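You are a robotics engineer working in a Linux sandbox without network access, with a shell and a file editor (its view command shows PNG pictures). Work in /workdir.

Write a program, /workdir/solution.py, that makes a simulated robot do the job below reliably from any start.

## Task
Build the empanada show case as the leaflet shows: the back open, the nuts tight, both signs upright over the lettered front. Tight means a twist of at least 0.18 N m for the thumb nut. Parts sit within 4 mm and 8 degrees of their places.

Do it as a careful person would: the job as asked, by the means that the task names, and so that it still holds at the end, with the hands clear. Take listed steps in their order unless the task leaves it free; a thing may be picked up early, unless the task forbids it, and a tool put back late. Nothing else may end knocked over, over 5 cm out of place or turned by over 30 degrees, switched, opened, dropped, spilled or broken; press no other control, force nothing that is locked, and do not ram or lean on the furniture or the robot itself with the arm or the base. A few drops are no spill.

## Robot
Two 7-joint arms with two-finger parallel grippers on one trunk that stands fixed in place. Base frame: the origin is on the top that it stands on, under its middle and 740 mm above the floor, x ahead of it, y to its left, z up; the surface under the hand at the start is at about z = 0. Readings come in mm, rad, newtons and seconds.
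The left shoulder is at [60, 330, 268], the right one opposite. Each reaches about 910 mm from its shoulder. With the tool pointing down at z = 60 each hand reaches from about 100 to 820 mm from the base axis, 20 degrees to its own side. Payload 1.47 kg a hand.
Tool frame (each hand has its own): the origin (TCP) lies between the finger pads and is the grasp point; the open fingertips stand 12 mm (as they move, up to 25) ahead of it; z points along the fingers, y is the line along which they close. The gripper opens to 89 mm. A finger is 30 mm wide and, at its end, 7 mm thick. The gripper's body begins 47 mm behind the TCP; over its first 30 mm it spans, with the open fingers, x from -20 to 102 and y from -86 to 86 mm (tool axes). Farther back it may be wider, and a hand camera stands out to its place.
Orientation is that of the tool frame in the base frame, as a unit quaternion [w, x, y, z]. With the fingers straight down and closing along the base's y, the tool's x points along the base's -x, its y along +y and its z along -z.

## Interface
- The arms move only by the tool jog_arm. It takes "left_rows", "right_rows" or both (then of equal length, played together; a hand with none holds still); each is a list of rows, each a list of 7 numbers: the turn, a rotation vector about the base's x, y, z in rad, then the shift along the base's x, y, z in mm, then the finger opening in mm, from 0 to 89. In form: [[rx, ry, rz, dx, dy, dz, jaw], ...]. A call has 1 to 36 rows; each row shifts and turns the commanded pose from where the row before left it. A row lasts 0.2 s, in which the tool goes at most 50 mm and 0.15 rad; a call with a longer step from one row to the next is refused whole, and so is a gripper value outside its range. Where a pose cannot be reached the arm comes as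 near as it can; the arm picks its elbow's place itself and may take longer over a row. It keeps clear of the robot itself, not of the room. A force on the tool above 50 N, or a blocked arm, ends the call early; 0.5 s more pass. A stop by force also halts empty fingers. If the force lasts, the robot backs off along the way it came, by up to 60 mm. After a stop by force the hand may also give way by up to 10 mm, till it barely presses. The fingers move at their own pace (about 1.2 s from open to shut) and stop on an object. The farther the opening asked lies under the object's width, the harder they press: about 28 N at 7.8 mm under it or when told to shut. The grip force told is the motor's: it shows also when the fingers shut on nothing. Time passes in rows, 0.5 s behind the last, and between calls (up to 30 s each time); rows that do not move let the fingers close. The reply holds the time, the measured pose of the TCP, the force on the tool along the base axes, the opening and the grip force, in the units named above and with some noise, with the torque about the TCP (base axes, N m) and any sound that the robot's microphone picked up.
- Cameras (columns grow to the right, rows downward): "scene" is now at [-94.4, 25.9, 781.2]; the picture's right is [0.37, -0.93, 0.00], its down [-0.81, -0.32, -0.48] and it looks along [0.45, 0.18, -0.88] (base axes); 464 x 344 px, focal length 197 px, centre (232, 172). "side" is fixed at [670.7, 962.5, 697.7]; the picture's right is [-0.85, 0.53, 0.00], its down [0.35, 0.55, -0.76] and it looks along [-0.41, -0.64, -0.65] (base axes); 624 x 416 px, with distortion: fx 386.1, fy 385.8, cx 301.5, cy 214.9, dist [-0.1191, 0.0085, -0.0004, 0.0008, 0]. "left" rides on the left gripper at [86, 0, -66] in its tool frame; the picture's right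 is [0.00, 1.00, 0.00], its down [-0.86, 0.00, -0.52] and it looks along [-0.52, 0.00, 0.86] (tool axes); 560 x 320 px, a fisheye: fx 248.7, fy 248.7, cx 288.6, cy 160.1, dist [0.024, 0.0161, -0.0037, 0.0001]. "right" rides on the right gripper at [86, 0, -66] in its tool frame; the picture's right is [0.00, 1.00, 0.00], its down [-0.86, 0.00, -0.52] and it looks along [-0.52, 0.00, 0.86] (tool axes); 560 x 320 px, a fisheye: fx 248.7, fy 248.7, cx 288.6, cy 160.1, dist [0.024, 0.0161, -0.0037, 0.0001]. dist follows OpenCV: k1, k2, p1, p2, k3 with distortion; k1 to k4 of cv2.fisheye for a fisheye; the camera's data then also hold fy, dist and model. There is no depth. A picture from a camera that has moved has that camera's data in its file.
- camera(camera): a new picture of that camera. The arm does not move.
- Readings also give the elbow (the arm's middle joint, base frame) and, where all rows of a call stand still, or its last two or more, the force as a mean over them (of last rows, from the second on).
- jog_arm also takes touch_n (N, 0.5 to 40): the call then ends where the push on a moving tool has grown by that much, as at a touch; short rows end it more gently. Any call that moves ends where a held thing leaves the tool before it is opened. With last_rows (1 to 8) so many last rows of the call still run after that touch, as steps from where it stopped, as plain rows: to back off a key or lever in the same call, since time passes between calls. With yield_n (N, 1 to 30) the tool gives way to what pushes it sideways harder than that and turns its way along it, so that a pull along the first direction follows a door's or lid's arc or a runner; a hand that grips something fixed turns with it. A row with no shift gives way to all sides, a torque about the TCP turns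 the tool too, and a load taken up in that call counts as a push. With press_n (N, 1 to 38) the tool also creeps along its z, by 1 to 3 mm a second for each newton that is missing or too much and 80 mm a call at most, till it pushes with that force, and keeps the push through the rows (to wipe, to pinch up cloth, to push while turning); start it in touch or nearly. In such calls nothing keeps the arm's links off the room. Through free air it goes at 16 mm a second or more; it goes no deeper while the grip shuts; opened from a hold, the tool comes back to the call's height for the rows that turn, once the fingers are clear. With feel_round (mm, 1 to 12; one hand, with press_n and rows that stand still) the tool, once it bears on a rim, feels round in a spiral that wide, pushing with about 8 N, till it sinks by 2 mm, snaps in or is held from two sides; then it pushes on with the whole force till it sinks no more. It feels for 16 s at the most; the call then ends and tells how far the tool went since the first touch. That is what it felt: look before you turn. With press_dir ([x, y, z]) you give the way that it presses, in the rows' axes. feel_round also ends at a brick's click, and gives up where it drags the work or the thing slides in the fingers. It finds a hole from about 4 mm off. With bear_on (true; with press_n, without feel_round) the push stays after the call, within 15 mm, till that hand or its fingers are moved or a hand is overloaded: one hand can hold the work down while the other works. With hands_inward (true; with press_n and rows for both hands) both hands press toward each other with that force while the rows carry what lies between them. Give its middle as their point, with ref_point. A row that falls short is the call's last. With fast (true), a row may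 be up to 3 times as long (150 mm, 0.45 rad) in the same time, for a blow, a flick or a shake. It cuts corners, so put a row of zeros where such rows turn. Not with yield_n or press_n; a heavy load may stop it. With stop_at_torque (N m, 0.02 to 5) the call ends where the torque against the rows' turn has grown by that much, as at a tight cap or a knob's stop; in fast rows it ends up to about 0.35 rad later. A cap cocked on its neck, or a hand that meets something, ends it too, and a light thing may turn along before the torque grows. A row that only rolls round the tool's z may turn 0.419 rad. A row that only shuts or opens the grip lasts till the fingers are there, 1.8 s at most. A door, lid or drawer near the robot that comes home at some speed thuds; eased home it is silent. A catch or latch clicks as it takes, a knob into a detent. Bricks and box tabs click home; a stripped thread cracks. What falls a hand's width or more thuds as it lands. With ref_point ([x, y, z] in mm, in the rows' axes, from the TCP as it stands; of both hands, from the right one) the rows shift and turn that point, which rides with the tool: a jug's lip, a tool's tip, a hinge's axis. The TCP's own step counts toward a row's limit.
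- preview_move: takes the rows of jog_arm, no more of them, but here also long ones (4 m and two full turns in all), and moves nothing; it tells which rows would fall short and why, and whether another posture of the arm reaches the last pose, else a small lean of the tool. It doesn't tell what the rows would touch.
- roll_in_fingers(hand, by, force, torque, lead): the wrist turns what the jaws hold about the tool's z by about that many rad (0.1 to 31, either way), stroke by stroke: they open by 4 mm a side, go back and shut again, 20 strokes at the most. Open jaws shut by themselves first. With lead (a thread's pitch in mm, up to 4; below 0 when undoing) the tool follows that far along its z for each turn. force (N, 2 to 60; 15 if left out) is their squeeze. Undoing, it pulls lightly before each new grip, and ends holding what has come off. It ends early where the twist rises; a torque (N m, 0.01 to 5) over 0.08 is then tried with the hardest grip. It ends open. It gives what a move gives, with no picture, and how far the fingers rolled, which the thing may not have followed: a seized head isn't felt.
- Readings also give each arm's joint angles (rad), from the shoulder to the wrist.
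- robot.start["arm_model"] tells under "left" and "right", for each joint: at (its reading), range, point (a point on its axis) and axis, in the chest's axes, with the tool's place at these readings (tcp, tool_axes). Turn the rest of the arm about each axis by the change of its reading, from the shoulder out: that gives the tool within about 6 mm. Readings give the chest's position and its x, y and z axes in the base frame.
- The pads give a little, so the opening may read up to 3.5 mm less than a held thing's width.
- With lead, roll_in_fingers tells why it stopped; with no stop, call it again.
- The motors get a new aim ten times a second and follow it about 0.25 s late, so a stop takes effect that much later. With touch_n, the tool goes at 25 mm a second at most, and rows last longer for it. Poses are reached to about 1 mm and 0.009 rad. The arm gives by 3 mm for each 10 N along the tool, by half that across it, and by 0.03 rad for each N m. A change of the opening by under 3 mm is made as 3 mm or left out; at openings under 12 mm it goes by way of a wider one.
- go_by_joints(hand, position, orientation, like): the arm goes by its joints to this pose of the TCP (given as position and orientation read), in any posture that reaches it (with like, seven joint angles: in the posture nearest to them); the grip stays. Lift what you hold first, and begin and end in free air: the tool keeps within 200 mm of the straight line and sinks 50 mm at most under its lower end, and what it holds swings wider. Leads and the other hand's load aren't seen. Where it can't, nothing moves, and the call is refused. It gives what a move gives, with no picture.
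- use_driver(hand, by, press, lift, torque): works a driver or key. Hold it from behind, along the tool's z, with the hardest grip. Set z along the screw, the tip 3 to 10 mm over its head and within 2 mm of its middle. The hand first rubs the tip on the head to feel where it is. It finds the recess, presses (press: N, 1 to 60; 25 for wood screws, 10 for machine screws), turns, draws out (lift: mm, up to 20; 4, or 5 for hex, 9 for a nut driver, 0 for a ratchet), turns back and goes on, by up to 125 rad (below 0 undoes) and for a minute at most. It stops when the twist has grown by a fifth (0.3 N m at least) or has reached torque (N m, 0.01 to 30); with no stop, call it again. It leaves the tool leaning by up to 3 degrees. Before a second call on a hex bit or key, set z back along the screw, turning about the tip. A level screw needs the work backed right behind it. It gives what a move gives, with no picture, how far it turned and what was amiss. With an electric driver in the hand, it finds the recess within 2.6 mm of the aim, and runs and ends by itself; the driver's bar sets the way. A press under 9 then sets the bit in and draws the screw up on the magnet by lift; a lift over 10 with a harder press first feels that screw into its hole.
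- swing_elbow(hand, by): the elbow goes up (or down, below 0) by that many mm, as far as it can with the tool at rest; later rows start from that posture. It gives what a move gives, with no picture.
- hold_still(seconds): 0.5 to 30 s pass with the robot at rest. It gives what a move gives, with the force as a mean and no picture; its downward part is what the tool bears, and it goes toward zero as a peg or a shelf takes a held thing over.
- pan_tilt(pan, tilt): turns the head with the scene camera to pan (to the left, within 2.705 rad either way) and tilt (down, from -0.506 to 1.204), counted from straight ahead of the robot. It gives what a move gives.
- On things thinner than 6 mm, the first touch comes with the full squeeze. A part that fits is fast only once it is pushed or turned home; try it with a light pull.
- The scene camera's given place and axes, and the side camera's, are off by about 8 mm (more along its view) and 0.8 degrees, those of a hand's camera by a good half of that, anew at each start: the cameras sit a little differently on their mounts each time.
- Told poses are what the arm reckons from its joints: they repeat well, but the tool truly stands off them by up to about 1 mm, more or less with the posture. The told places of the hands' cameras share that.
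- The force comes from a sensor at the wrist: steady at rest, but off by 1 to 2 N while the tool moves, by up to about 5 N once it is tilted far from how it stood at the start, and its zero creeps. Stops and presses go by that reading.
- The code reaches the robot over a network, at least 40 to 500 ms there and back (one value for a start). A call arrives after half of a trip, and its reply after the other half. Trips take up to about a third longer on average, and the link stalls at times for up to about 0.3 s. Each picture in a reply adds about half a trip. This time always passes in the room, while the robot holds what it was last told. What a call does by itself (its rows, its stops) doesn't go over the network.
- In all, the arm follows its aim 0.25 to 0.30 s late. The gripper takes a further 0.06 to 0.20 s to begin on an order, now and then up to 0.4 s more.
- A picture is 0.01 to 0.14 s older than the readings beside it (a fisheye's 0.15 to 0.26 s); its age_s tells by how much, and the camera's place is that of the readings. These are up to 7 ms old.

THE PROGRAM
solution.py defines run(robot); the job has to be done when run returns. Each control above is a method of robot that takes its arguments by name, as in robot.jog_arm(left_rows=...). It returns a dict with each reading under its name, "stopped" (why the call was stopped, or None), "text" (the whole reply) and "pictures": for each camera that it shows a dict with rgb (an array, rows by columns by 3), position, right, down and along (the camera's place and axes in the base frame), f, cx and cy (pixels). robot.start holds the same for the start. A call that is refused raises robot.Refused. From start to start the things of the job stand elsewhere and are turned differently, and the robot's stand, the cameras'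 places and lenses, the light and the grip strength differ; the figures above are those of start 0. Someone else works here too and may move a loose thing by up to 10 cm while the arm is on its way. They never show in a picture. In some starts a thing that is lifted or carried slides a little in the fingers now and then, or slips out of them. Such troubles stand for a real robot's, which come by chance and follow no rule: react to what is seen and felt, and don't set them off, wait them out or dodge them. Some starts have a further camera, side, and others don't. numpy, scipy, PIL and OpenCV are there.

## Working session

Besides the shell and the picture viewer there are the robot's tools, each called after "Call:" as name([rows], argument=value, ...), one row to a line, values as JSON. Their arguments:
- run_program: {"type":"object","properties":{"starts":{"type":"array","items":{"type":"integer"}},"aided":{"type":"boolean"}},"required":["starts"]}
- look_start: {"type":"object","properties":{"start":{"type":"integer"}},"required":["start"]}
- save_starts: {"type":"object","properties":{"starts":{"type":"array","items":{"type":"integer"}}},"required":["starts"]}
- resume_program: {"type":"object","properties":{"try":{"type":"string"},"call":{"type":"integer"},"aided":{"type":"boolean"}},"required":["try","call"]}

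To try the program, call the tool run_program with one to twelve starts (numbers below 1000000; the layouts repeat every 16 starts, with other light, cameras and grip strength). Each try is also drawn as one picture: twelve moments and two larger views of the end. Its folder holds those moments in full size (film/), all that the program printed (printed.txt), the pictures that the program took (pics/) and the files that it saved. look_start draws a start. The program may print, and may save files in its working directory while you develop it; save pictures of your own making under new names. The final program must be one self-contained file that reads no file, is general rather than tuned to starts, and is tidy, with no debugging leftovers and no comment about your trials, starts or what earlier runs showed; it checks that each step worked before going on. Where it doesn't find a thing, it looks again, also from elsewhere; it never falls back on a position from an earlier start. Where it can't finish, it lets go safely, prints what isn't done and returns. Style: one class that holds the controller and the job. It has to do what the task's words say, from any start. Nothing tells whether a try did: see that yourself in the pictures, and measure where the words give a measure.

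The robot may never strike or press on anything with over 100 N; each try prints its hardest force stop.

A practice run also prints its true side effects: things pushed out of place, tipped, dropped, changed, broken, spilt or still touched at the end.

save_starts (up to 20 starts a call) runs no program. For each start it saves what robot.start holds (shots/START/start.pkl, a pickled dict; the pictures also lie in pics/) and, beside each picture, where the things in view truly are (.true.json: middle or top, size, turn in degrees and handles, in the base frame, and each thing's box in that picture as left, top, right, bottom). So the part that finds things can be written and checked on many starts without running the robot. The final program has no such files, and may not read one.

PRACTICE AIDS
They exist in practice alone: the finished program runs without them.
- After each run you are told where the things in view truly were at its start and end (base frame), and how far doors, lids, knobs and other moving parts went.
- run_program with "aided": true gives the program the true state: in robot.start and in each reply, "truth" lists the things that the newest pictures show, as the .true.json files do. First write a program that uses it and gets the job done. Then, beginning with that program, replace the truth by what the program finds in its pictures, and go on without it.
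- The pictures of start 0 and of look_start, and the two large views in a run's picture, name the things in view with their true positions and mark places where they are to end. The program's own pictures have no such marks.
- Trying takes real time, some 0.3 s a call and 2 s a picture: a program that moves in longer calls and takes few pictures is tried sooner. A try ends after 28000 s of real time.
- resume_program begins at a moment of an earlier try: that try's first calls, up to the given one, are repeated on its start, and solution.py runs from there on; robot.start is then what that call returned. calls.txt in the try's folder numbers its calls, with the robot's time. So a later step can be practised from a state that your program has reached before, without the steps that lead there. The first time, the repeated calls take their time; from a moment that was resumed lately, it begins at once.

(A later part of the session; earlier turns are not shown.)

Call:
run_program(starts=[80,81,82,83,84,85,86,87,88,89,90,91], aided=true)

```text
start 80: the program ran to its end; ended at 605 s after 353 calls; force stops 0; side effects: none; picture: runs/033_start80/film.png
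truly, at the start (base frame, mm): show case base middle [400.0, 195.0, 84.0], turned -93.0 degrees; tea light middle [331.0, 29.0, 8.0], turned -100.0 degrees; tea light middle [449.0, 29.0, 8.0], turned -87.0 degrees; warming tray middle [391.0, -110.0, 10.0], turned -112.0 degrees; slotted post middle [130.0, -38.0, 68.0], turned -79.0 degrees; slotted post middle [141.0, -97.0, 68.0], turned -79.0 degrees; slotted post middle [152.0, -156.0, 68.0], turned -79.0 degrees; slotted post middle [164.0, -215.0, 68.0], turned -79.0 degrees; long pane middle [208.0, 504.0, 67.0], turned -121.0 degrees; short pane middle [146.0, 488.0, 67.0], turned -121.0 degrees; short pane middle [154.0, 589.0, 67.0], turned -121.0 degrees; show case roof middle [456.0, 511.0, 17.0], turned -103.0 degrees; black flavour sign middle [189.0, 78.0, 30.0], turned -63.0 degrees; yellow flavour sign middle [232.0, 100.0, 30.0], turned -63.0 degrees; thumb nut middle [102.0, 246.0, 7.0], turned -112.0 degrees; thumb nut middle [252.0, 221.0, 7.0], turned -89.0 degrees
truly, at the end (base frame, mm): show case base middle [400.0, 195.0, 84.0], turned -93.0 degrees; tea light middle [331.0, 29.0, 8.0], turned -100.0 degrees; tea light middle [449.0, 29.0, 8.0], turned -87.0 degrees; warming tray middle [401.0, 194.0, 63.0], turned 87.0 degrees; slotted post middle [332.0, 97.0, 87.0], turned -2.0 degrees; slotted post middle [456.0, 91.0, 87.0], turned -93.0 degrees; slotted post middle [467.0, 294.0, 87.0], turned -3.0 degrees; slotted post middle [344.0, 301.0, 87.0], turned -3.0 degrees; long pane middle [208.0, 504.0, 67.0], turned -121.0 degrees; short pane middle [146.0, 488.0, 67.0], turned -121.0 degrees; short pane middle [154.0, 589.0, 67.0], turned -121.0 degrees; show case roof middle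 [400.0, 195.0, 164.0], turned -93.0 degrees; black flavour sign middle [189.0, 78.0, 30.0], turned -63.0 degrees; yellow flavour sign middle [232.0, 100.0, 30.0], turned -63.0 degrees; thumb nut middle [102.0, 246.0, 7.0], turned -112.0 degrees; thumb nut middle [252.0, 221.0, 7.0], turned -89.0 degrees
tray: the tray left the fingers
roof: the roof left the fingers
built 6
end 604.4 ['roof']

start 81: the program ran to its end; ended at 892 s after 415 calls; force stops 0; side effects: none; picture: runs/033_start81/film.png
truly, at the start (base frame, mm): show case base middle [408.0, 194.0, 84.0], turned -88.0 degrees; tea light middle [199.0, 137.0, 8.0], turned -112.0 degrees; tea light middle [381.0, 16.0, 8.0], turned -93.0 degrees; warming tray middle [361.0, -121.0, 10.0], turned -92.0 degrees; slotted post middle [89.0, 91.0, 68.0], turned -90.0 degrees; slotted post middle [89.0, 31.0, 68.0], turned -90.0 degrees; slotted post middle [89.0, -29.0, 68.0], turned -90.0 degrees; slotted post middle [89.0, -89.0, 68.0], turned -90.0 degrees; long pane middle [233.0, 557.0, 67.0], turned -69.0 degrees; short pane middle [207.0, 499.0, 67.0], turned -69.0 degrees; short pane middle [133.0, 566.0, 67.0], turned -69.0 degrees; show case roof middle [448.0, 516.0, 17.0], turned -124.0 degrees; black flavour sign middle [192.0, 32.0, 30.0], turned -113.0 degrees; yellow flavour sign middle [237.0, 13.0, 30.0], turned -113.0 degrees; thumb nut middle [205.0, 353.0, 7.0], turned -90.0 degrees; thumb nut middle [160.0, 291.0, 7.0], turned -99.0 degrees
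truly, at the end (base frame, mm): show case base middle [408.0, 194.0, 84.0], turned -88.0 degrees; tea light middle [210.0, -92.0, 8.0], turned -112.0 degrees; tea light middle [381.0, 16.0, 8.0], turned -93.0 degrees; warming tray middle [361.0, -121.0, 10.0], turned -92.0 degrees; slotted post middle [89.0, 91.0, 68.0], turned -90.0 degrees; slotted post middle [89.0, 31.0, 68.0], turned -90.0 degrees; slotted post middle [89.0, -29.0, 68.0], turned -90.0 degrees; slotted post middle [89.0, -89.0, 68.0], turned -90.0 degrees; long pane middle [233.0, 557.0, 67.0], turned -69.0 degrees; short pane middle [207.0, 499.0, 67.0], turned -69.0 degrees; short pane middle [133.0, 566.0, 67.0], turned -69.0 degrees; show case roof middle [448.0, 516.0, 17.0], turned -124.0 degrees; black flavour sign middle [192.0, 32.0, 30.0], turned -113.0 degrees; yellow flavour sign middle [237.0, 13.0, 30.0], turned -113.0 degrees; thumb nut middle [205.0, 353.0, 7.0], turned -90.0 degrees; thumb nut middle [160.0, 291.0, 7.0], turned -99.0 degrees
TROUBLE the nut could not be taken from above
TROUBLE the nut left the fingers
built 0
end 890.8 []

start 82: the program ran to its end; ended at 1014 s after 444 calls; force stops 0; side effects: none; picture: runs/033_start82/film.png
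truly, at the start (base frame, mm): show case base middle [391.0, 235.0, 84.0], turned -84.0 degrees; tea light middle [250.0, 163.0, 8.0], turned -72.0 degrees; tea light middle [263.0, 29.0, 8.0], turned -104.0 degrees; warming tray middle [375.0, -147.0, 10.0], turned -57.0 degrees; slotted post middle [189.0, -9.0, 68.0], turned -93.0 degrees; slotted post middle [187.0, -69.0, 68.0], turned -93.0 degrees; slotted post middle [184.0, -129.0, 68.0], turned -93.0 degrees; slotted post middle [181.0, -189.0, 68.0], turned -93.0 degrees; long pane middle [241.0, 539.0, 67.0], turned -108.0 degrees; short pane middle [184.0, 509.0, 67.0], turned -108.0 degrees; short pane middle [169.0, 609.0, 67.0], turned -108.0 degrees; show case roof middle [444.0, 520.0, 17.0], turned -97.0 degrees; black flavour sign middle [133.0, 99.0, 30.0], turned -78.0 degrees; yellow flavour sign middle [179.0, 109.0, 30.0], turned -78.0 degrees; thumb nut middle [94.0, 250.0, 7.0], turned -89.0 degrees; thumb nut middle [257.0, 362.0, 7.0], turned -75.0 degrees
truly, at the end (base frame, mm): show case base middle [387.0, 234.0, 84.0], turned -86.0 degrees; tea light middle [250.0, 163.0, 8.0], turned -72.0 degrees; tea light middle [263.0, 29.0, 8.0], turned -104.0 degrees; warming tray middle [375.0, -147.0, 10.0], turned -57.0 degrees; slotted post middle [333.0, 128.0, 87.0], turned -86.0 degrees; slotted post middle [456.0, 136.0, 87.0], turned -86.0 degrees; slotted post middle [442.0, 340.0, 87.0], turned 3.0 degrees; slotted post middle [319.0, 331.0, 87.0], turned 4.0 degrees; long pane middle [241.0, 539.0, 67.0], turned -108.0 degrees; short pane middle [184.0, 509.0, 67.0], turned -108.0 degrees; short pane middle [169.0, 609.0, 67.0], turned -108.0 degrees; show case roof middle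 [387.0, 234.0, 164.0], turned -87.0 degrees; black flavour sign middle [133.0, 99.0, 30.0], turned -78.0 degrees; yellow flavour sign middle [179.0, 109.0, 30.0], turned -78.0 degrees; thumb nut middle [94.0, 250.0, 7.0], turned -89.0 degrees; thumb nut middle [318.0, 331.0, 161.0], turned -119.0 degrees
built 8
end 1012.9 ['nut']

start 83: the program ran to its end; ended at 313 s after 453 calls; force stops 0; side effects: none; picture: runs/033_start83/film.png
truly, at the start (base frame, mm): show case base middle [374.0, 225.0, 84.0], turned -81.0 degrees; tea light middle [297.0, 13.0, 8.0], turned -105.0 degrees; tea light middle [426.0, 59.0, 8.0], turned -94.0 degrees; warming tray middle [394.0, -77.0, 10.0], turned -86.0 degrees; slotted post middle [217.0, -14.0, 68.0], turned -88.0 degrees; slotted post middle [219.0, -74.0, 68.0], turned -88.0 degrees; slotted post middle [220.0, -134.0, 68.0], turned -88.0 degrees; slotted post middle [222.0, -194.0, 68.0], turned -88.0 degrees; long pane middle [221.0, 528.0, 67.0], turned -99.0 degrees; short pane middle [169.0, 490.0, 67.0], turned -99.0 degrees; short pane middle [139.0, 586.0, 67.0], turned -99.0 degrees; show case roof middle [425.0, 509.0, 17.0], turned -105.0 degrees; black flavour sign middle [130.0, 95.0, 30.0], turned -67.0 degrees; yellow flavour sign middle [174.0, 114.0, 30.0], turned -67.0 degrees; thumb nut middle [135.0, 270.0, 7.0], turned -103.0 degrees; thumb nut middle [157.0, 322.0, 7.0], turned -100.0 degrees
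truly, at the end (base frame, mm): show case base middle [374.0, 225.0, 84.0], turned -81.0 degrees; tea light middle [297.0, 13.0, 8.0], turned -105.0 degrees; tea light middle [426.0, 59.0, 8.0], turned -94.0 degrees; warming tray middle [394.0, -77.0, 10.0], turned -86.0 degrees; slotted post middle [217.0, -14.0, 68.0], turned -88.0 degrees; slotted post middle [219.0, -74.0, 68.0], turned -88.0 degrees; slotted post middle [220.0, -134.0, 68.0], turned -88.0 degrees; slotted post middle [222.0, -194.0, 68.0], turned -88.0 degrees; long pane middle [221.0, 528.0, 67.0], turned -99.0 degrees; short pane middle [169.0, 490.0, 67.0], turned -99.0 degrees; short pane middle [139.0, 586.0, 67.0], turned -99.0 degrees; show case roof middle [425.0, 509.0, 17.0], turned -105.0 degrees; black flavour sign middle [130.0, 95.0, 30.0], turned -67.0 degrees; yellow flavour sign middle [174.0, 114.0, 30.0], turned -67.0 degrees; thumb nut middle [135.0, 270.0, 7.0], turned -103.0 degrees; thumb nut middle [157.0, 322.0, 7.0], turned -100.0 degrees
nut: the hand finds no way to the nut
nut: the hand finds no way to the nut
nut: the hand finds no way to the nut
nut: the hand finds no way to the nut
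nut: the hand finds no way to the nut
nut: the hand finds no way to the nut
Traceback (most recent call last):
  File "solution.py", line 1775, in job
    s.survey('nut'); s.persist('nut', s.free_nuts); s.clear_hand()
                     ~~~~~~~~~^^^^^^^^^^^^^^^^^^^^
  File "solution.py", line 1565, in persist
    raise Trouble(f'the {kind} is not in place')
<run_path>.Trouble: the nut is not in place

built 0
end 300.8 []

start 84: the program ran to its end; ended at 559 s after 359 calls; force stops 0; side effects: none; picture: runs/033_start84/film.png
truly, at the start (base frame, mm): show case base middle [388.0, 212.0, 84.0], turned -80.0 degrees; tea light middle [274.0, 28.0, 8.0], turned -95.0 degrees; tea light middle [468.0, 32.0, 8.0], turned -98.0 degrees; warming tray middle [364.0, -116.0, 10.0], turned -96.0 degrees; slotted post middle [195.0, -62.0, 68.0], turned -75.0 degrees; slotted post middle [210.0, -120.0, 68.0], turned -75.0 degrees; slotted post middle [225.0, -178.0, 68.0], turned -75.0 degrees; slotted post middle [240.0, -236.0, 68.0], turned -75.0 degrees; long pane middle [195.0, 554.0, 67.0], turned -64.0 degrees; short pane middle [174.0, 494.0, 67.0], turned -64.0 degrees; short pane middle [94.0, 554.0, 67.0], turned -64.0 degrees; show case roof middle [501.0, 510.0, 17.0], turned -119.0 degrees; black flavour sign middle [134.0, 104.0, 30.0], turned -79.0 degrees; yellow flavour sign middle [181.0, 113.0, 30.0], turned -79.0 degrees; thumb nut middle [237.0, 314.0, 7.0], turned -78.0 degrees; thumb nut middle [181.0, 366.0, 7.0], turned -85.0 degrees
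truly, at the end (base frame, mm): show case base middle [388.0, 212.0, 84.0], turned -80.0 degrees; tea light middle [274.0, 28.0, 8.0], turned -95.0 degrees; tea light middle [468.0, 32.0, 8.0], turned -98.0 degrees; warming tray middle [176.0, 179.0, 36.0], turned -93.0 degrees; slotted post middle [345.0, 100.0, 87.0], turned -80.0 degrees; slotted post middle [466.0, 123.0, 87.0], turned -80.0 degrees; slotted post middle [430.0, 323.0, 87.0], turned -80.0 degrees; slotted post middle [308.0, 301.0, 87.0], turned 10.0 degrees; long pane middle [195.0, 554.0, 67.0], turned -64.0 degrees; short pane middle [174.0, 494.0, 67.0], turned -64.0 degrees; short pane middle [94.0, 554.0, 67.0], turned -64.0 degrees; show case roof middle [385.0, 210.0, 131.0], turned -80.0 degrees; black flavour sign middle [132.0, 103.0, 30.0], turned -79.0 degrees; yellow flavour sign middle [179.0, 113.0, 30.0], turned -79.0 degrees; thumb nut middle [237.0, 314.0, 7.0], turned -78.0 degrees; thumb nut middle [181.0, 366.0, 7.0], turned -85.0 degrees
tray: the tray left the fingers
tray: the tray left the fingers
tray: the hand finds no way to the tray
tray: the hand finds no way to the tray
tray: the hand finds no way to the tray
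tray: the hand finds no way to the tray
GAVE UP tray 
roof: the roof left the fingers
roof: the hand finds no way to the roof
roof: the hand finds no way to the roof
roof: the hand finds no way to the roof
roof: the hand finds no way to the roof
roof: the hand finds no way to the roof
GAVE UP roof 
built 4
end 559.4 ['post']

start 85: the program ran to its end; ended at 650 s after 362 calls; force stops 0; side effects: none; picture: runs/033_start85/film.png
truly, at the start (base frame, mm): show case base middle [413.0, 204.0, 84.0], turned -93.0 degrees; tea light middle [310.0, -16.0, 8.0], turned -100.0 degrees; tea light middle [425.0, 9.0, 8.0], turned -87.0 degrees; warming tray middle [421.0, -125.0, 10.0], turned -89.0 degrees; slotted post middle [221.0, -33.0, 68.0], turned -106.0 degrees; slotted post middle [204.0, -90.0, 68.0], turned -106.0 degrees; slotted post middle [188.0, -148.0, 68.0], turned -106.0 degrees; slotted post middle [171.0, -206.0, 68.0], turned -106.0 degrees; long pane middle [251.0, 569.0, 67.0], turned -70.0 degrees; short pane middle [224.0, 512.0, 67.0], turned -70.0 degrees; short pane middle [151.0, 581.0, 67.0], turned -70.0 degrees; show case roof middle [449.0, 522.0, 17.0], turned -70.0 degrees; black flavour sign middle [165.0, 70.0, 30.0], turned -105.0 degrees; yellow flavour sign middle [212.0, 57.0, 30.0], turned -105.0 degrees; thumb nut middle [194.0, 358.0, 7.0], turned -111.0 degrees; thumb nut middle [279.0, 335.0, 7.0], turned -103.0 degrees
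truly, at the end (base frame, mm): show case base middle [413.0, 204.0, 84.0], turned -93.0 degrees; tea light middle [310.0, -16.0, 8.0], turned -100.0 degrees; tea light middle [425.0, 9.0, 8.0], turned -87.0 degrees; warming tray middle [421.0, -125.0, 10.0], turned -89.0 degrees; slotted post middle [345.0, 105.0, 87.0], turned -92.0 degrees; slotted post middle [469.0, 98.0, 87.0], turned -93.0 degrees; slotted post middle [481.0, 301.0, 87.0], turned -94.0 degrees; slotted post middle [356.0, 309.0, 87.0], turned -4.0 degrees; long pane middle [350.0, 206.0, 86.0], turned 87.0 degrees; short pane middle [383.0, 419.0, 14.0], turned -130.0 degrees; short pane middle [152.0, 581.0, 67.0], turned -70.0 degrees; show case roof middle [449.0, 522.0, 17.0], turned -70.0 degrees; black flavour sign middle [165.0, 70.0, 30.0], turned -105.0 degrees; yellow flavour sign middle [212.0, 57.0, 30.0], turned -105.0 degrees; thumb nut middle [194.0, 358.0, 7.0], turned -111.0 degrees; thumb nut middle [279.0, 335.0, 7.0], turned -103.0 degrees
short pane: the short pane left the fingers
short pane: the hand finds no way to the short pane
short pane: the hand finds no way to the short pane
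short pane: the hand finds no way to the short pane
short pane: the hand finds no way to the short pane
short pane: the hand finds no way to the short pane
GAVE UP short pane 
short pane: the hand finds no way to the short pane
short pane: the hand finds no way to the short pane
short pane: the hand finds no way to the short pane
short pane: the hand finds no way to the short pane
short pane: the hand finds no way to the short pane
short pane: the hand finds no way to the short pane
GAVE UP short pane 
long pane: the long pane left the fingers
long pane: the arm could not reach
built 5
end 649.8 ['long pane']

start 86: the program ran to its end; ended at 880 s after 437 calls; force stops 0; side effects: none; picture: runs/033_start86/film.png
truly, at the start (base frame, mm): show case base middle [376.0, 225.0, 84.0], turned -81.0 degrees; tea light middle [317.0, 41.0, 8.0], turned -80.0 degrees; tea light middle [443.0, 31.0, 8.0], turned -82.0 degrees; warming tray middle [291.0, -137.0, 10.0], turned -97.0 degrees; slotted post middle [119.0, 19.0, 68.0], turned -93.0 degrees; slotted post middle [116.0, -41.0, 68.0], turned -93.0 degrees; slotted post middle [113.0, -101.0, 68.0], turned -93.0 degrees; slotted post middle [109.0, -161.0, 68.0], turned -93.0 degrees; long pane middle [254.0, 547.0, 67.0], turned -79.0 degrees; short pane middle [218.0, 495.0, 67.0], turned -79.0 degrees; short pane middle [157.0, 575.0, 67.0], turned -79.0 degrees; show case roof middle [423.0, 542.0, 17.0], turned -70.0 degrees; black flavour sign middle [182.0, 61.0, 30.0], turned -84.0 degrees; yellow flavour sign middle [229.0, 66.0, 30.0], turned -84.0 degrees; thumb nut middle [170.0, 375.0, 7.0], turned -75.0 degrees; thumb nut middle [221.0, 301.0, 7.0], turned -99.0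 degrees
truly, at the end (base frame, mm): show case base middle [375.0, 225.0, 84.0], turned -81.0 degrees; tea light middle [317.0, 41.0, 8.0], turned -80.0 degrees; tea light middle [443.0, 31.0, 8.0], turned -82.0 degrees; warming tray middle [291.0, -137.0, 10.0], turned -97.0 degrees; slotted post middle [329.0, 116.0, 87.0], turned -81.0 degrees; slotted post middle [452.0, 133.0, 87.0], turned -82.0 degrees; slotted post middle [421.0, 334.0, 87.0], turned 9.0 degrees; slotted post middle [299.0, 316.0, 87.0], turned 9.0 degrees; long pane middle [254.0, 547.0, 67.0], turned -79.0 degrees; short pane middle [218.0, 495.0, 67.0], turned -79.0 degrees; short pane middle [157.0, 575.0, 67.0], turned -79.0 degrees; show case roof middle [376.0, 225.0, 164.0], turned -82.0 degrees; black flavour sign middle [182.0, 61.0, 30.0], turned -84.0 degrees; yellow flavour sign middle [229.0, 66.0, 30.0], turned -84.0 degrees; thumb nut middle [170.0, 375.0, 7.0], turned -75.0 degrees; thumb nut middle [299.0, 317.0, 161.0], turned -120.0 degrees
built 8
end 880.1 ['nut']

start 87: the program ran to its end; ended at 826 s after 430 calls; force stops 0; side effects: none; picture: runs/033_start87/film.png
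truly, at the start (base frame, mm): show case base middle [392.0, 220.0, 84.0], turned -80.0 degrees; tea light middle [326.0, -6.0, 8.0], turned -98.0 degrees; tea light middle [420.0, 23.0, 8.0], turned -78.0 degrees; warming tray middle [425.0, -137.0, 10.0], turned -80.0 degrees; slotted post middle [128.0, -20.0, 68.0], turned -93.0 degrees; slotted post middle [125.0, -80.0, 68.0], turned -93.0 degrees; slotted post middle [121.0, -140.0, 68.0], turned -93.0 degrees; slotted post middle [118.0, -200.0, 68.0], turned -93.0 degrees; long pane middle [217.0, 520.0, 67.0], turned -81.0 degrees; short pane middle [179.0, 468.0, 67.0], turned -81.0 degrees; short pane middle [120.0, 550.0, 67.0], turned -81.0 degrees; show case roof middle [471.0, 535.0, 17.0], turned -73.0 degrees; black flavour sign middle [196.0, 71.0, 30.0], turned -87.0 degrees; yellow flavour sign middle [244.0, 74.0, 30.0], turned -87.0 degrees; thumb nut middle [175.0, 358.0, 7.0], turned -86.0 degrees; thumb nut middle [313.0, 387.0, 7.0], turned -122.0 degrees
truly, at the end (base frame, mm): show case base middle [393.0, 220.0, 84.0], turned -80.0 degrees; tea light middle [326.0, -6.0, 8.0], turned -98.0 degrees; tea light middle [300.0, -92.0, 8.0], turned 139.0 degrees; warming tray middle [425.0, -137.0, 10.0], turned -80.0 degrees; slotted post middle [128.0, -20.0, 68.0], turned -93.0 degrees; slotted post middle [125.0, -80.0, 68.0], turned -93.0 degrees; slotted post middle [121.0, -140.0, 68.0], turned -93.0 degrees; slotted post middle [118.0, -200.0, 68.0], turned -93.0 degrees; long pane middle [217.0, 520.0, 67.0], turned -81.0 degrees; short pane middle [179.0, 468.0, 67.0], turned -81.0 degrees; short pane middle [120.0, 550.0, 67.0], turned -81.0 degrees; show case roof middle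 [471.0, 535.0, 17.0], turned -73.0 degrees; black flavour sign middle [196.0, 71.0, 30.0], turned -87.0 degrees; yellow flavour sign middle [244.0, 74.0, 30.0], turned -87.0 degrees; thumb nut middle [201.0, -201.0, 7.0], turned -144.0 degrees; thumb nut middle [313.0, 387.0, 7.0], turned -122.0 degrees
nut: the nut left the fingers
nut: the fingers missed the nut
nut: the nut left the fingers
TROUBLE the hand met something
TROUBLE the hand met something
TROUBLE the fingers met something at the tea light
built 0
end 825.8 []

start 88: the program ran to its end; ended at 364 s after 198 calls; force stops 0; side effects: none; picture: runs/033_start88/film.png
truly, at the start (base frame, mm): show case base middle [414.0, 203.0, 84.0], turned -92.0 degrees; tea light middle [299.0, 2.0, 8.0], turned -80.0 degrees; tea light middle [398.0, 35.0, 8.0], turned -62.0 degrees; warming tray middle [385.0, -123.0, 10.0], turned -109.0 degrees; slotted post middle [123.0, -12.0, 68.0], turned -58.0 degrees; slotted post middle [154.0, -63.0, 68.0], turned -58.0 degrees; slotted post middle [186.0, -114.0, 68.0], turned -58.0 degrees; slotted post middle [218.0, -165.0, 68.0], turned -58.0 degrees; long pane middle [254.0, 542.0, 67.0], turned -97.0 degrees; short pane middle [204.0, 502.0, 67.0], turned -97.0 degrees; short pane middle [170.0, 597.0, 67.0], turned -97.0 degrees; show case roof middle [455.0, 498.0, 17.0], turned -91.0 degrees; black flavour sign middle [180.0, 91.0, 30.0], turned -83.0 degrees; yellow flavour sign middle [228.0, 97.0, 30.0], turned -83.0 degrees; thumb nut middle [267.0, 228.0, 7.0], turned -79.0 degrees; thumb nut middle [229.0, 304.0, 7.0], turned -60.0 degrees
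truly, at the end (base frame, mm): show case base middle [414.0, 203.0, 84.0], turned -93.0 degrees; tea light middle [299.0, 2.0, 8.0], turned -80.0 degrees; tea light middle [398.0, 35.0, 8.0], turned -62.0 degrees; warming tray middle [307.0, 198.0, 28.0], turned -97.0 degrees; slotted post middle [123.0, -12.0, 68.0], turned -58.0 degrees; slotted post middle [154.0, -63.0, 68.0], turned -58.0 degrees; slotted post middle [186.0, -114.0, 68.0], turned -58.0 degrees; slotted post middle [218.0, -165.0, 68.0], turned -58.0 degrees; long pane middle [254.0, 542.0, 67.0], turned -97.0 degrees; short pane middle [204.0, 502.0, 67.0], turned -97.0 degrees; short pane middle [170.0, 597.0, 67.0], turned -97.0 degrees; show case roof middle [166.0, 241.0, 32.0], turned -117.0 degrees; black flavour sign middle [179.0, 70.0, 30.0], turned -78.0 degrees; yellow flavour sign middle [226.0, 79.0, 30.0], turned -78.0 degrees; thumb nut middle [257.0, 229.0, 7.0], turned -85.0 degrees; thumb nut middle [229.0, 304.0, 7.0], turned -60.0 degrees
tray: the tray left the fingers
tray: the hand finds no way to the tray
tray: the hand finds no way to the tray
tray: the hand finds no way to the tray
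tray: the hand finds no way to the tray
tray: the hand finds no way to the tray
GAVE UP tray 
roof: the roof left the fingers
roof: the hand finds no way to the roof
roof: the hand finds no way to the roof
roof: the hand finds no way to the roof
roof: the hand finds no way to the roof
roof: the hand finds no way to the roof
GAVE UP roof 
built 0
end 364.0 []

start 89: the program ran to its end; ended at 996 s after 541 calls; force stops 0; side effects: none; picture: runs/033_start89/film.png
truly, at the start (base frame, mm): show case base middle [399.0, 226.0, 84.0], turned -100.0 degrees; tea light middle [288.0, 12.0, 8.0], turned -91.0 degrees; tea light middle [471.0, 15.0, 8.0], turned -75.0 degrees; warming tray middle [416.0, -127.0, 10.0], turned -59.0 degrees; slotted post middle [176.0, -55.0, 68.0], turned -78.0 degrees; slotted post middle [188.0, -114.0, 68.0], turned -78.0 degrees; slotted post middle [200.0, -173.0, 68.0], turned -78.0 degrees; slotted post middle [212.0, -231.0, 68.0], turned -78.0 degrees; long pane middle [234.0, 547.0, 67.0], turned -65.0 degrees; short pane middle [212.0, 487.0, 67.0], turned -65.0 degrees; short pane middle [133.0, 551.0, 67.0], turned -65.0 degrees; show case roof middle [443.0, 542.0, 17.0], turned -96.0 degrees; black flavour sign middle [184.0, 102.0, 30.0], turned -85.0 degrees; yellow flavour sign middle [232.0, 106.0, 30.0], turned -85.0 degrees; thumb nut middle [258.0, 307.0, 7.0], turned -60.0 degrees; thumb nut middle [128.0, 250.0, 7.0], turned -74.0 degrees
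truly, at the end (base frame, mm): show case base middle [399.0, 226.0, 84.0], turned -100.0 degrees; tea light middle [288.0, 12.0, 8.0], turned -91.0 degrees; tea light middle [471.0, 15.0, 8.0], turned -75.0 degrees; warming tray middle [416.0, -127.0, 10.0], turned -59.0 degrees; slotted post middle [322.0, 136.0, 87.0], turned -10.0 degrees; slotted post middle [443.0, 115.0, 87.0], turned -98.0 degrees; slotted post middle [478.0, 317.0, 87.0], turned 81.0 degrees; slotted post middle [355.0, 337.0, 87.0], turned -3.0 degrees; long pane middle [233.0, 552.0, 67.0], turned -66.0 degrees; short pane middle [416.0, 328.0, 86.0], turned -9.0 degrees; short pane middle [383.0, 125.0, 86.0], turned -10.0 degrees; show case roof middle [443.0, 542.0, 17.0], turned -96.0 degrees; black flavour sign middle [184.0, 102.0, 30.0], turned -85.0 degrees; yellow flavour sign middle [232.0, 106.0, 30.0], turned -85.0 degrees; thumb nut middle [258.0, 307.0, 7.0], turned -60.0 degrees; thumb nut middle [128.0, 250.0, 7.0], turned -74.0 degrees
short pane: the short pane left the fingers
short pane: the short pane left the fingers
short pane: the fingers missed the short pane
short pane: the fingers missed the short pane
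short pane: the fingers missed the short pane
built 6
end 996.3 ['short pane']

start 90: the program ran to its end; ended at 978 s after 600 calls; force stops 0; side effects: none; picture: runs/033_start90/film.png
truly, at the start (base frame, mm): show case base middle [390.0, 171.0, 84.0], turned -101.0 degrees; tea light middle [270.0, -39.0, 8.0], turned -85.0 degrees; tea light middle [339.0, -7.0, 8.0], turned -66.0 degrees; warming tray middle [421.0, -172.0, 10.0], turned -63.0 degrees; slotted post middle [166.0, -83.0, 68.0], turned -123.0 degrees; slotted post middle [133.0, -133.0, 68.0], turned -123.0 degrees; slotted post middle [100.0, -183.0, 68.0], turned -123.0 degrees; slotted post middle [68.0, -233.0, 68.0], turned -123.0 degrees; long pane middle [250.0, 479.0, 67.0], turned -88.0 degrees; short pane middle [207.0, 433.0, 67.0], turned -88.0 degrees; short pane middle [159.0, 521.0, 67.0], turned -88.0 degrees; show case roof middle [438.0, 464.0, 17.0], turned -61.0 degrees; black flavour sign middle [168.0, 61.0, 30.0], turned -109.0 degrees; yellow flavour sign middle [214.0, 45.0, 30.0], turned -109.0 degrees; thumb nut middle [251.0, 266.0, 7.0], turned -94.0 degrees; thumb nut middle [178.0, 289.0, 7.0], turned -111.0 degrees
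truly, at the end (base frame, mm): show case base middle [390.0, 171.0, 84.0], turned -101.0 degrees; tea light middle [270.0, -39.0, 8.0], turned -85.0 degrees; tea light middle [340.0, -7.0, 8.0], turned -66.0 degrees; warming tray middle [421.0, -172.0, 10.0], turned -63.0 degrees; slotted post middle [310.0, 81.0, 87.0], turned -101.0 degrees; slotted post middle [432.0, 60.0, 87.0], turned -100.0 degrees; slotted post middle [470.0, 259.0, 87.0], turned -101.0 degrees; slotted post middle [349.0, 282.0, 87.0], turned -101.0 degrees; long pane middle [250.0, 479.0, 67.0], turned -88.0 degrees; short pane middle [207.0, 433.0, 67.0], turned -88.0 degrees; short pane middle [159.0, 521.0, 67.0], turned -88.0 degrees; show case roof middle [390.0, 170.0, 164.0], turned -101.0 degrees; black flavour sign middle [168.0, 61.0, 30.0], turned -109.0 degrees; yellow flavour sign middle [214.0, 45.0, 30.0], turned -109.0 degrees; thumb nut middle [208.0, -246.0, 7.0], turned 178.0 degrees; thumb nut middle [178.0, 289.0, 7.0], turned -111.0 degrees
nut: the nut is not where it was
nut: the fingers met something at the nut
nut: the fingers met something at the nut
nut: the fingers met something at the nut
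nut: the fingers met something at the nut
nut: the fingers met something at the nut
GAVE UP nut 
nut: the fingers met something at the nut
nut: the fingers met something at the nut
nut: the fingers met something at the nut
nut: the fingers met something at the nut
nut: the fingers met something at the nut
nut: the fingers met something at the nut
GAVE UP nut 
built 5
end 977.5 ['roof']

start 91: the program ran to its end; ended at 956 s after 548 calls; force stops 0; side effects: none; picture: runs/033_start91/film.png
truly, at the start (base frame, mm): show case base middle [358.0, 229.0, 84.0], turned -88.0 degrees; tea light middle [271.0, 40.0, 8.0], turned -80.0 degrees; tea light middle [355.0, 36.0, 8.0], turned -94.0 degrees; warming tray middle [342.0, -82.0, 10.0], turned -102.0 degrees; slotted post middle [210.0, -76.0, 68.0], turned -125.0 degrees; slotted post middle [176.0, -125.0, 68.0], turned -125.0 degrees; slotted post middle [142.0, -175.0, 68.0], turned -125.0 degrees; slotted post middle [108.0, -224.0, 68.0], turned -125.0 degrees; long pane middle [201.0, 524.0, 67.0], turned -99.0 degrees; short pane middle [150.0, 487.0, 67.0], turned -99.0 degrees; short pane middle [118.0, 582.0, 67.0], turned -99.0 degrees; show case roof middle [459.0, 507.0, 17.0], turned -93.0 degrees; black flavour sign middle [141.0, 74.0, 30.0], turned -128.0 degrees; yellow flavour sign middle [179.0, 45.0, 30.0], turned -128.0 degrees; thumb nut middle [62.0, 245.0, 7.0], turned -99.0 degrees; thumb nut middle [197.0, 300.0, 7.0], turned -88.0 degrees
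truly, at the end (base frame, mm): show case base middle [358.0, 229.0, 84.0], turned -88.0 degrees; tea light middle [271.0, 40.0, 8.0], turned -80.0 degrees; tea light middle [355.0, 36.0, 8.0], turned -94.0 degrees; warming tray middle [342.0, -82.0, 10.0], turned -102.0 degrees; slotted post middle [298.0, 125.0, 87.0], turned -88.0 degrees; slotted post middle [422.0, 130.0, 87.0], turned -89.0 degrees; slotted post middle [416.0, 332.0, 87.0], turned -89.0 degrees; slotted post middle [293.0, 329.0, 87.0], turned -87.0 degrees; long pane middle [296.0, 228.0, 86.0], turned 91.0 degrees; short pane middle [354.0, 331.0, 86.0], turned -178.0 degrees; short pane middle [350.0, 430.0, 14.0], turned -124.0 degrees; show case roof middle [459.0, 507.0, 17.0], turned -93.0 degrees; black flavour sign middle [141.0, 74.0, 30.0], turned -128.0 degrees; yellow flavour sign middle [179.0, 45.0, 30.0], turned -128.0 degrees; thumb nut middle [62.0, 245.0, 7.0], turned -99.0 degrees; thumb nut middle [197.0, 300.0, 7.0], turned -88.0 degrees
short pane: the short pane left the fingers
short pane: the fingers missed the short pane
short pane: the fingers met something at the short pane
short pane: the short pane left the fingers
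short pane: the hand finds no way to the short pane
short pane: the hand finds no way to the short pane
short pane: the hand finds no way to the short pane
short pane: the hand finds no way to the short pane
GAVE UP short pane 
long pane: the long pane left the fingers
built 6
end 955.4 ['long pane']
```

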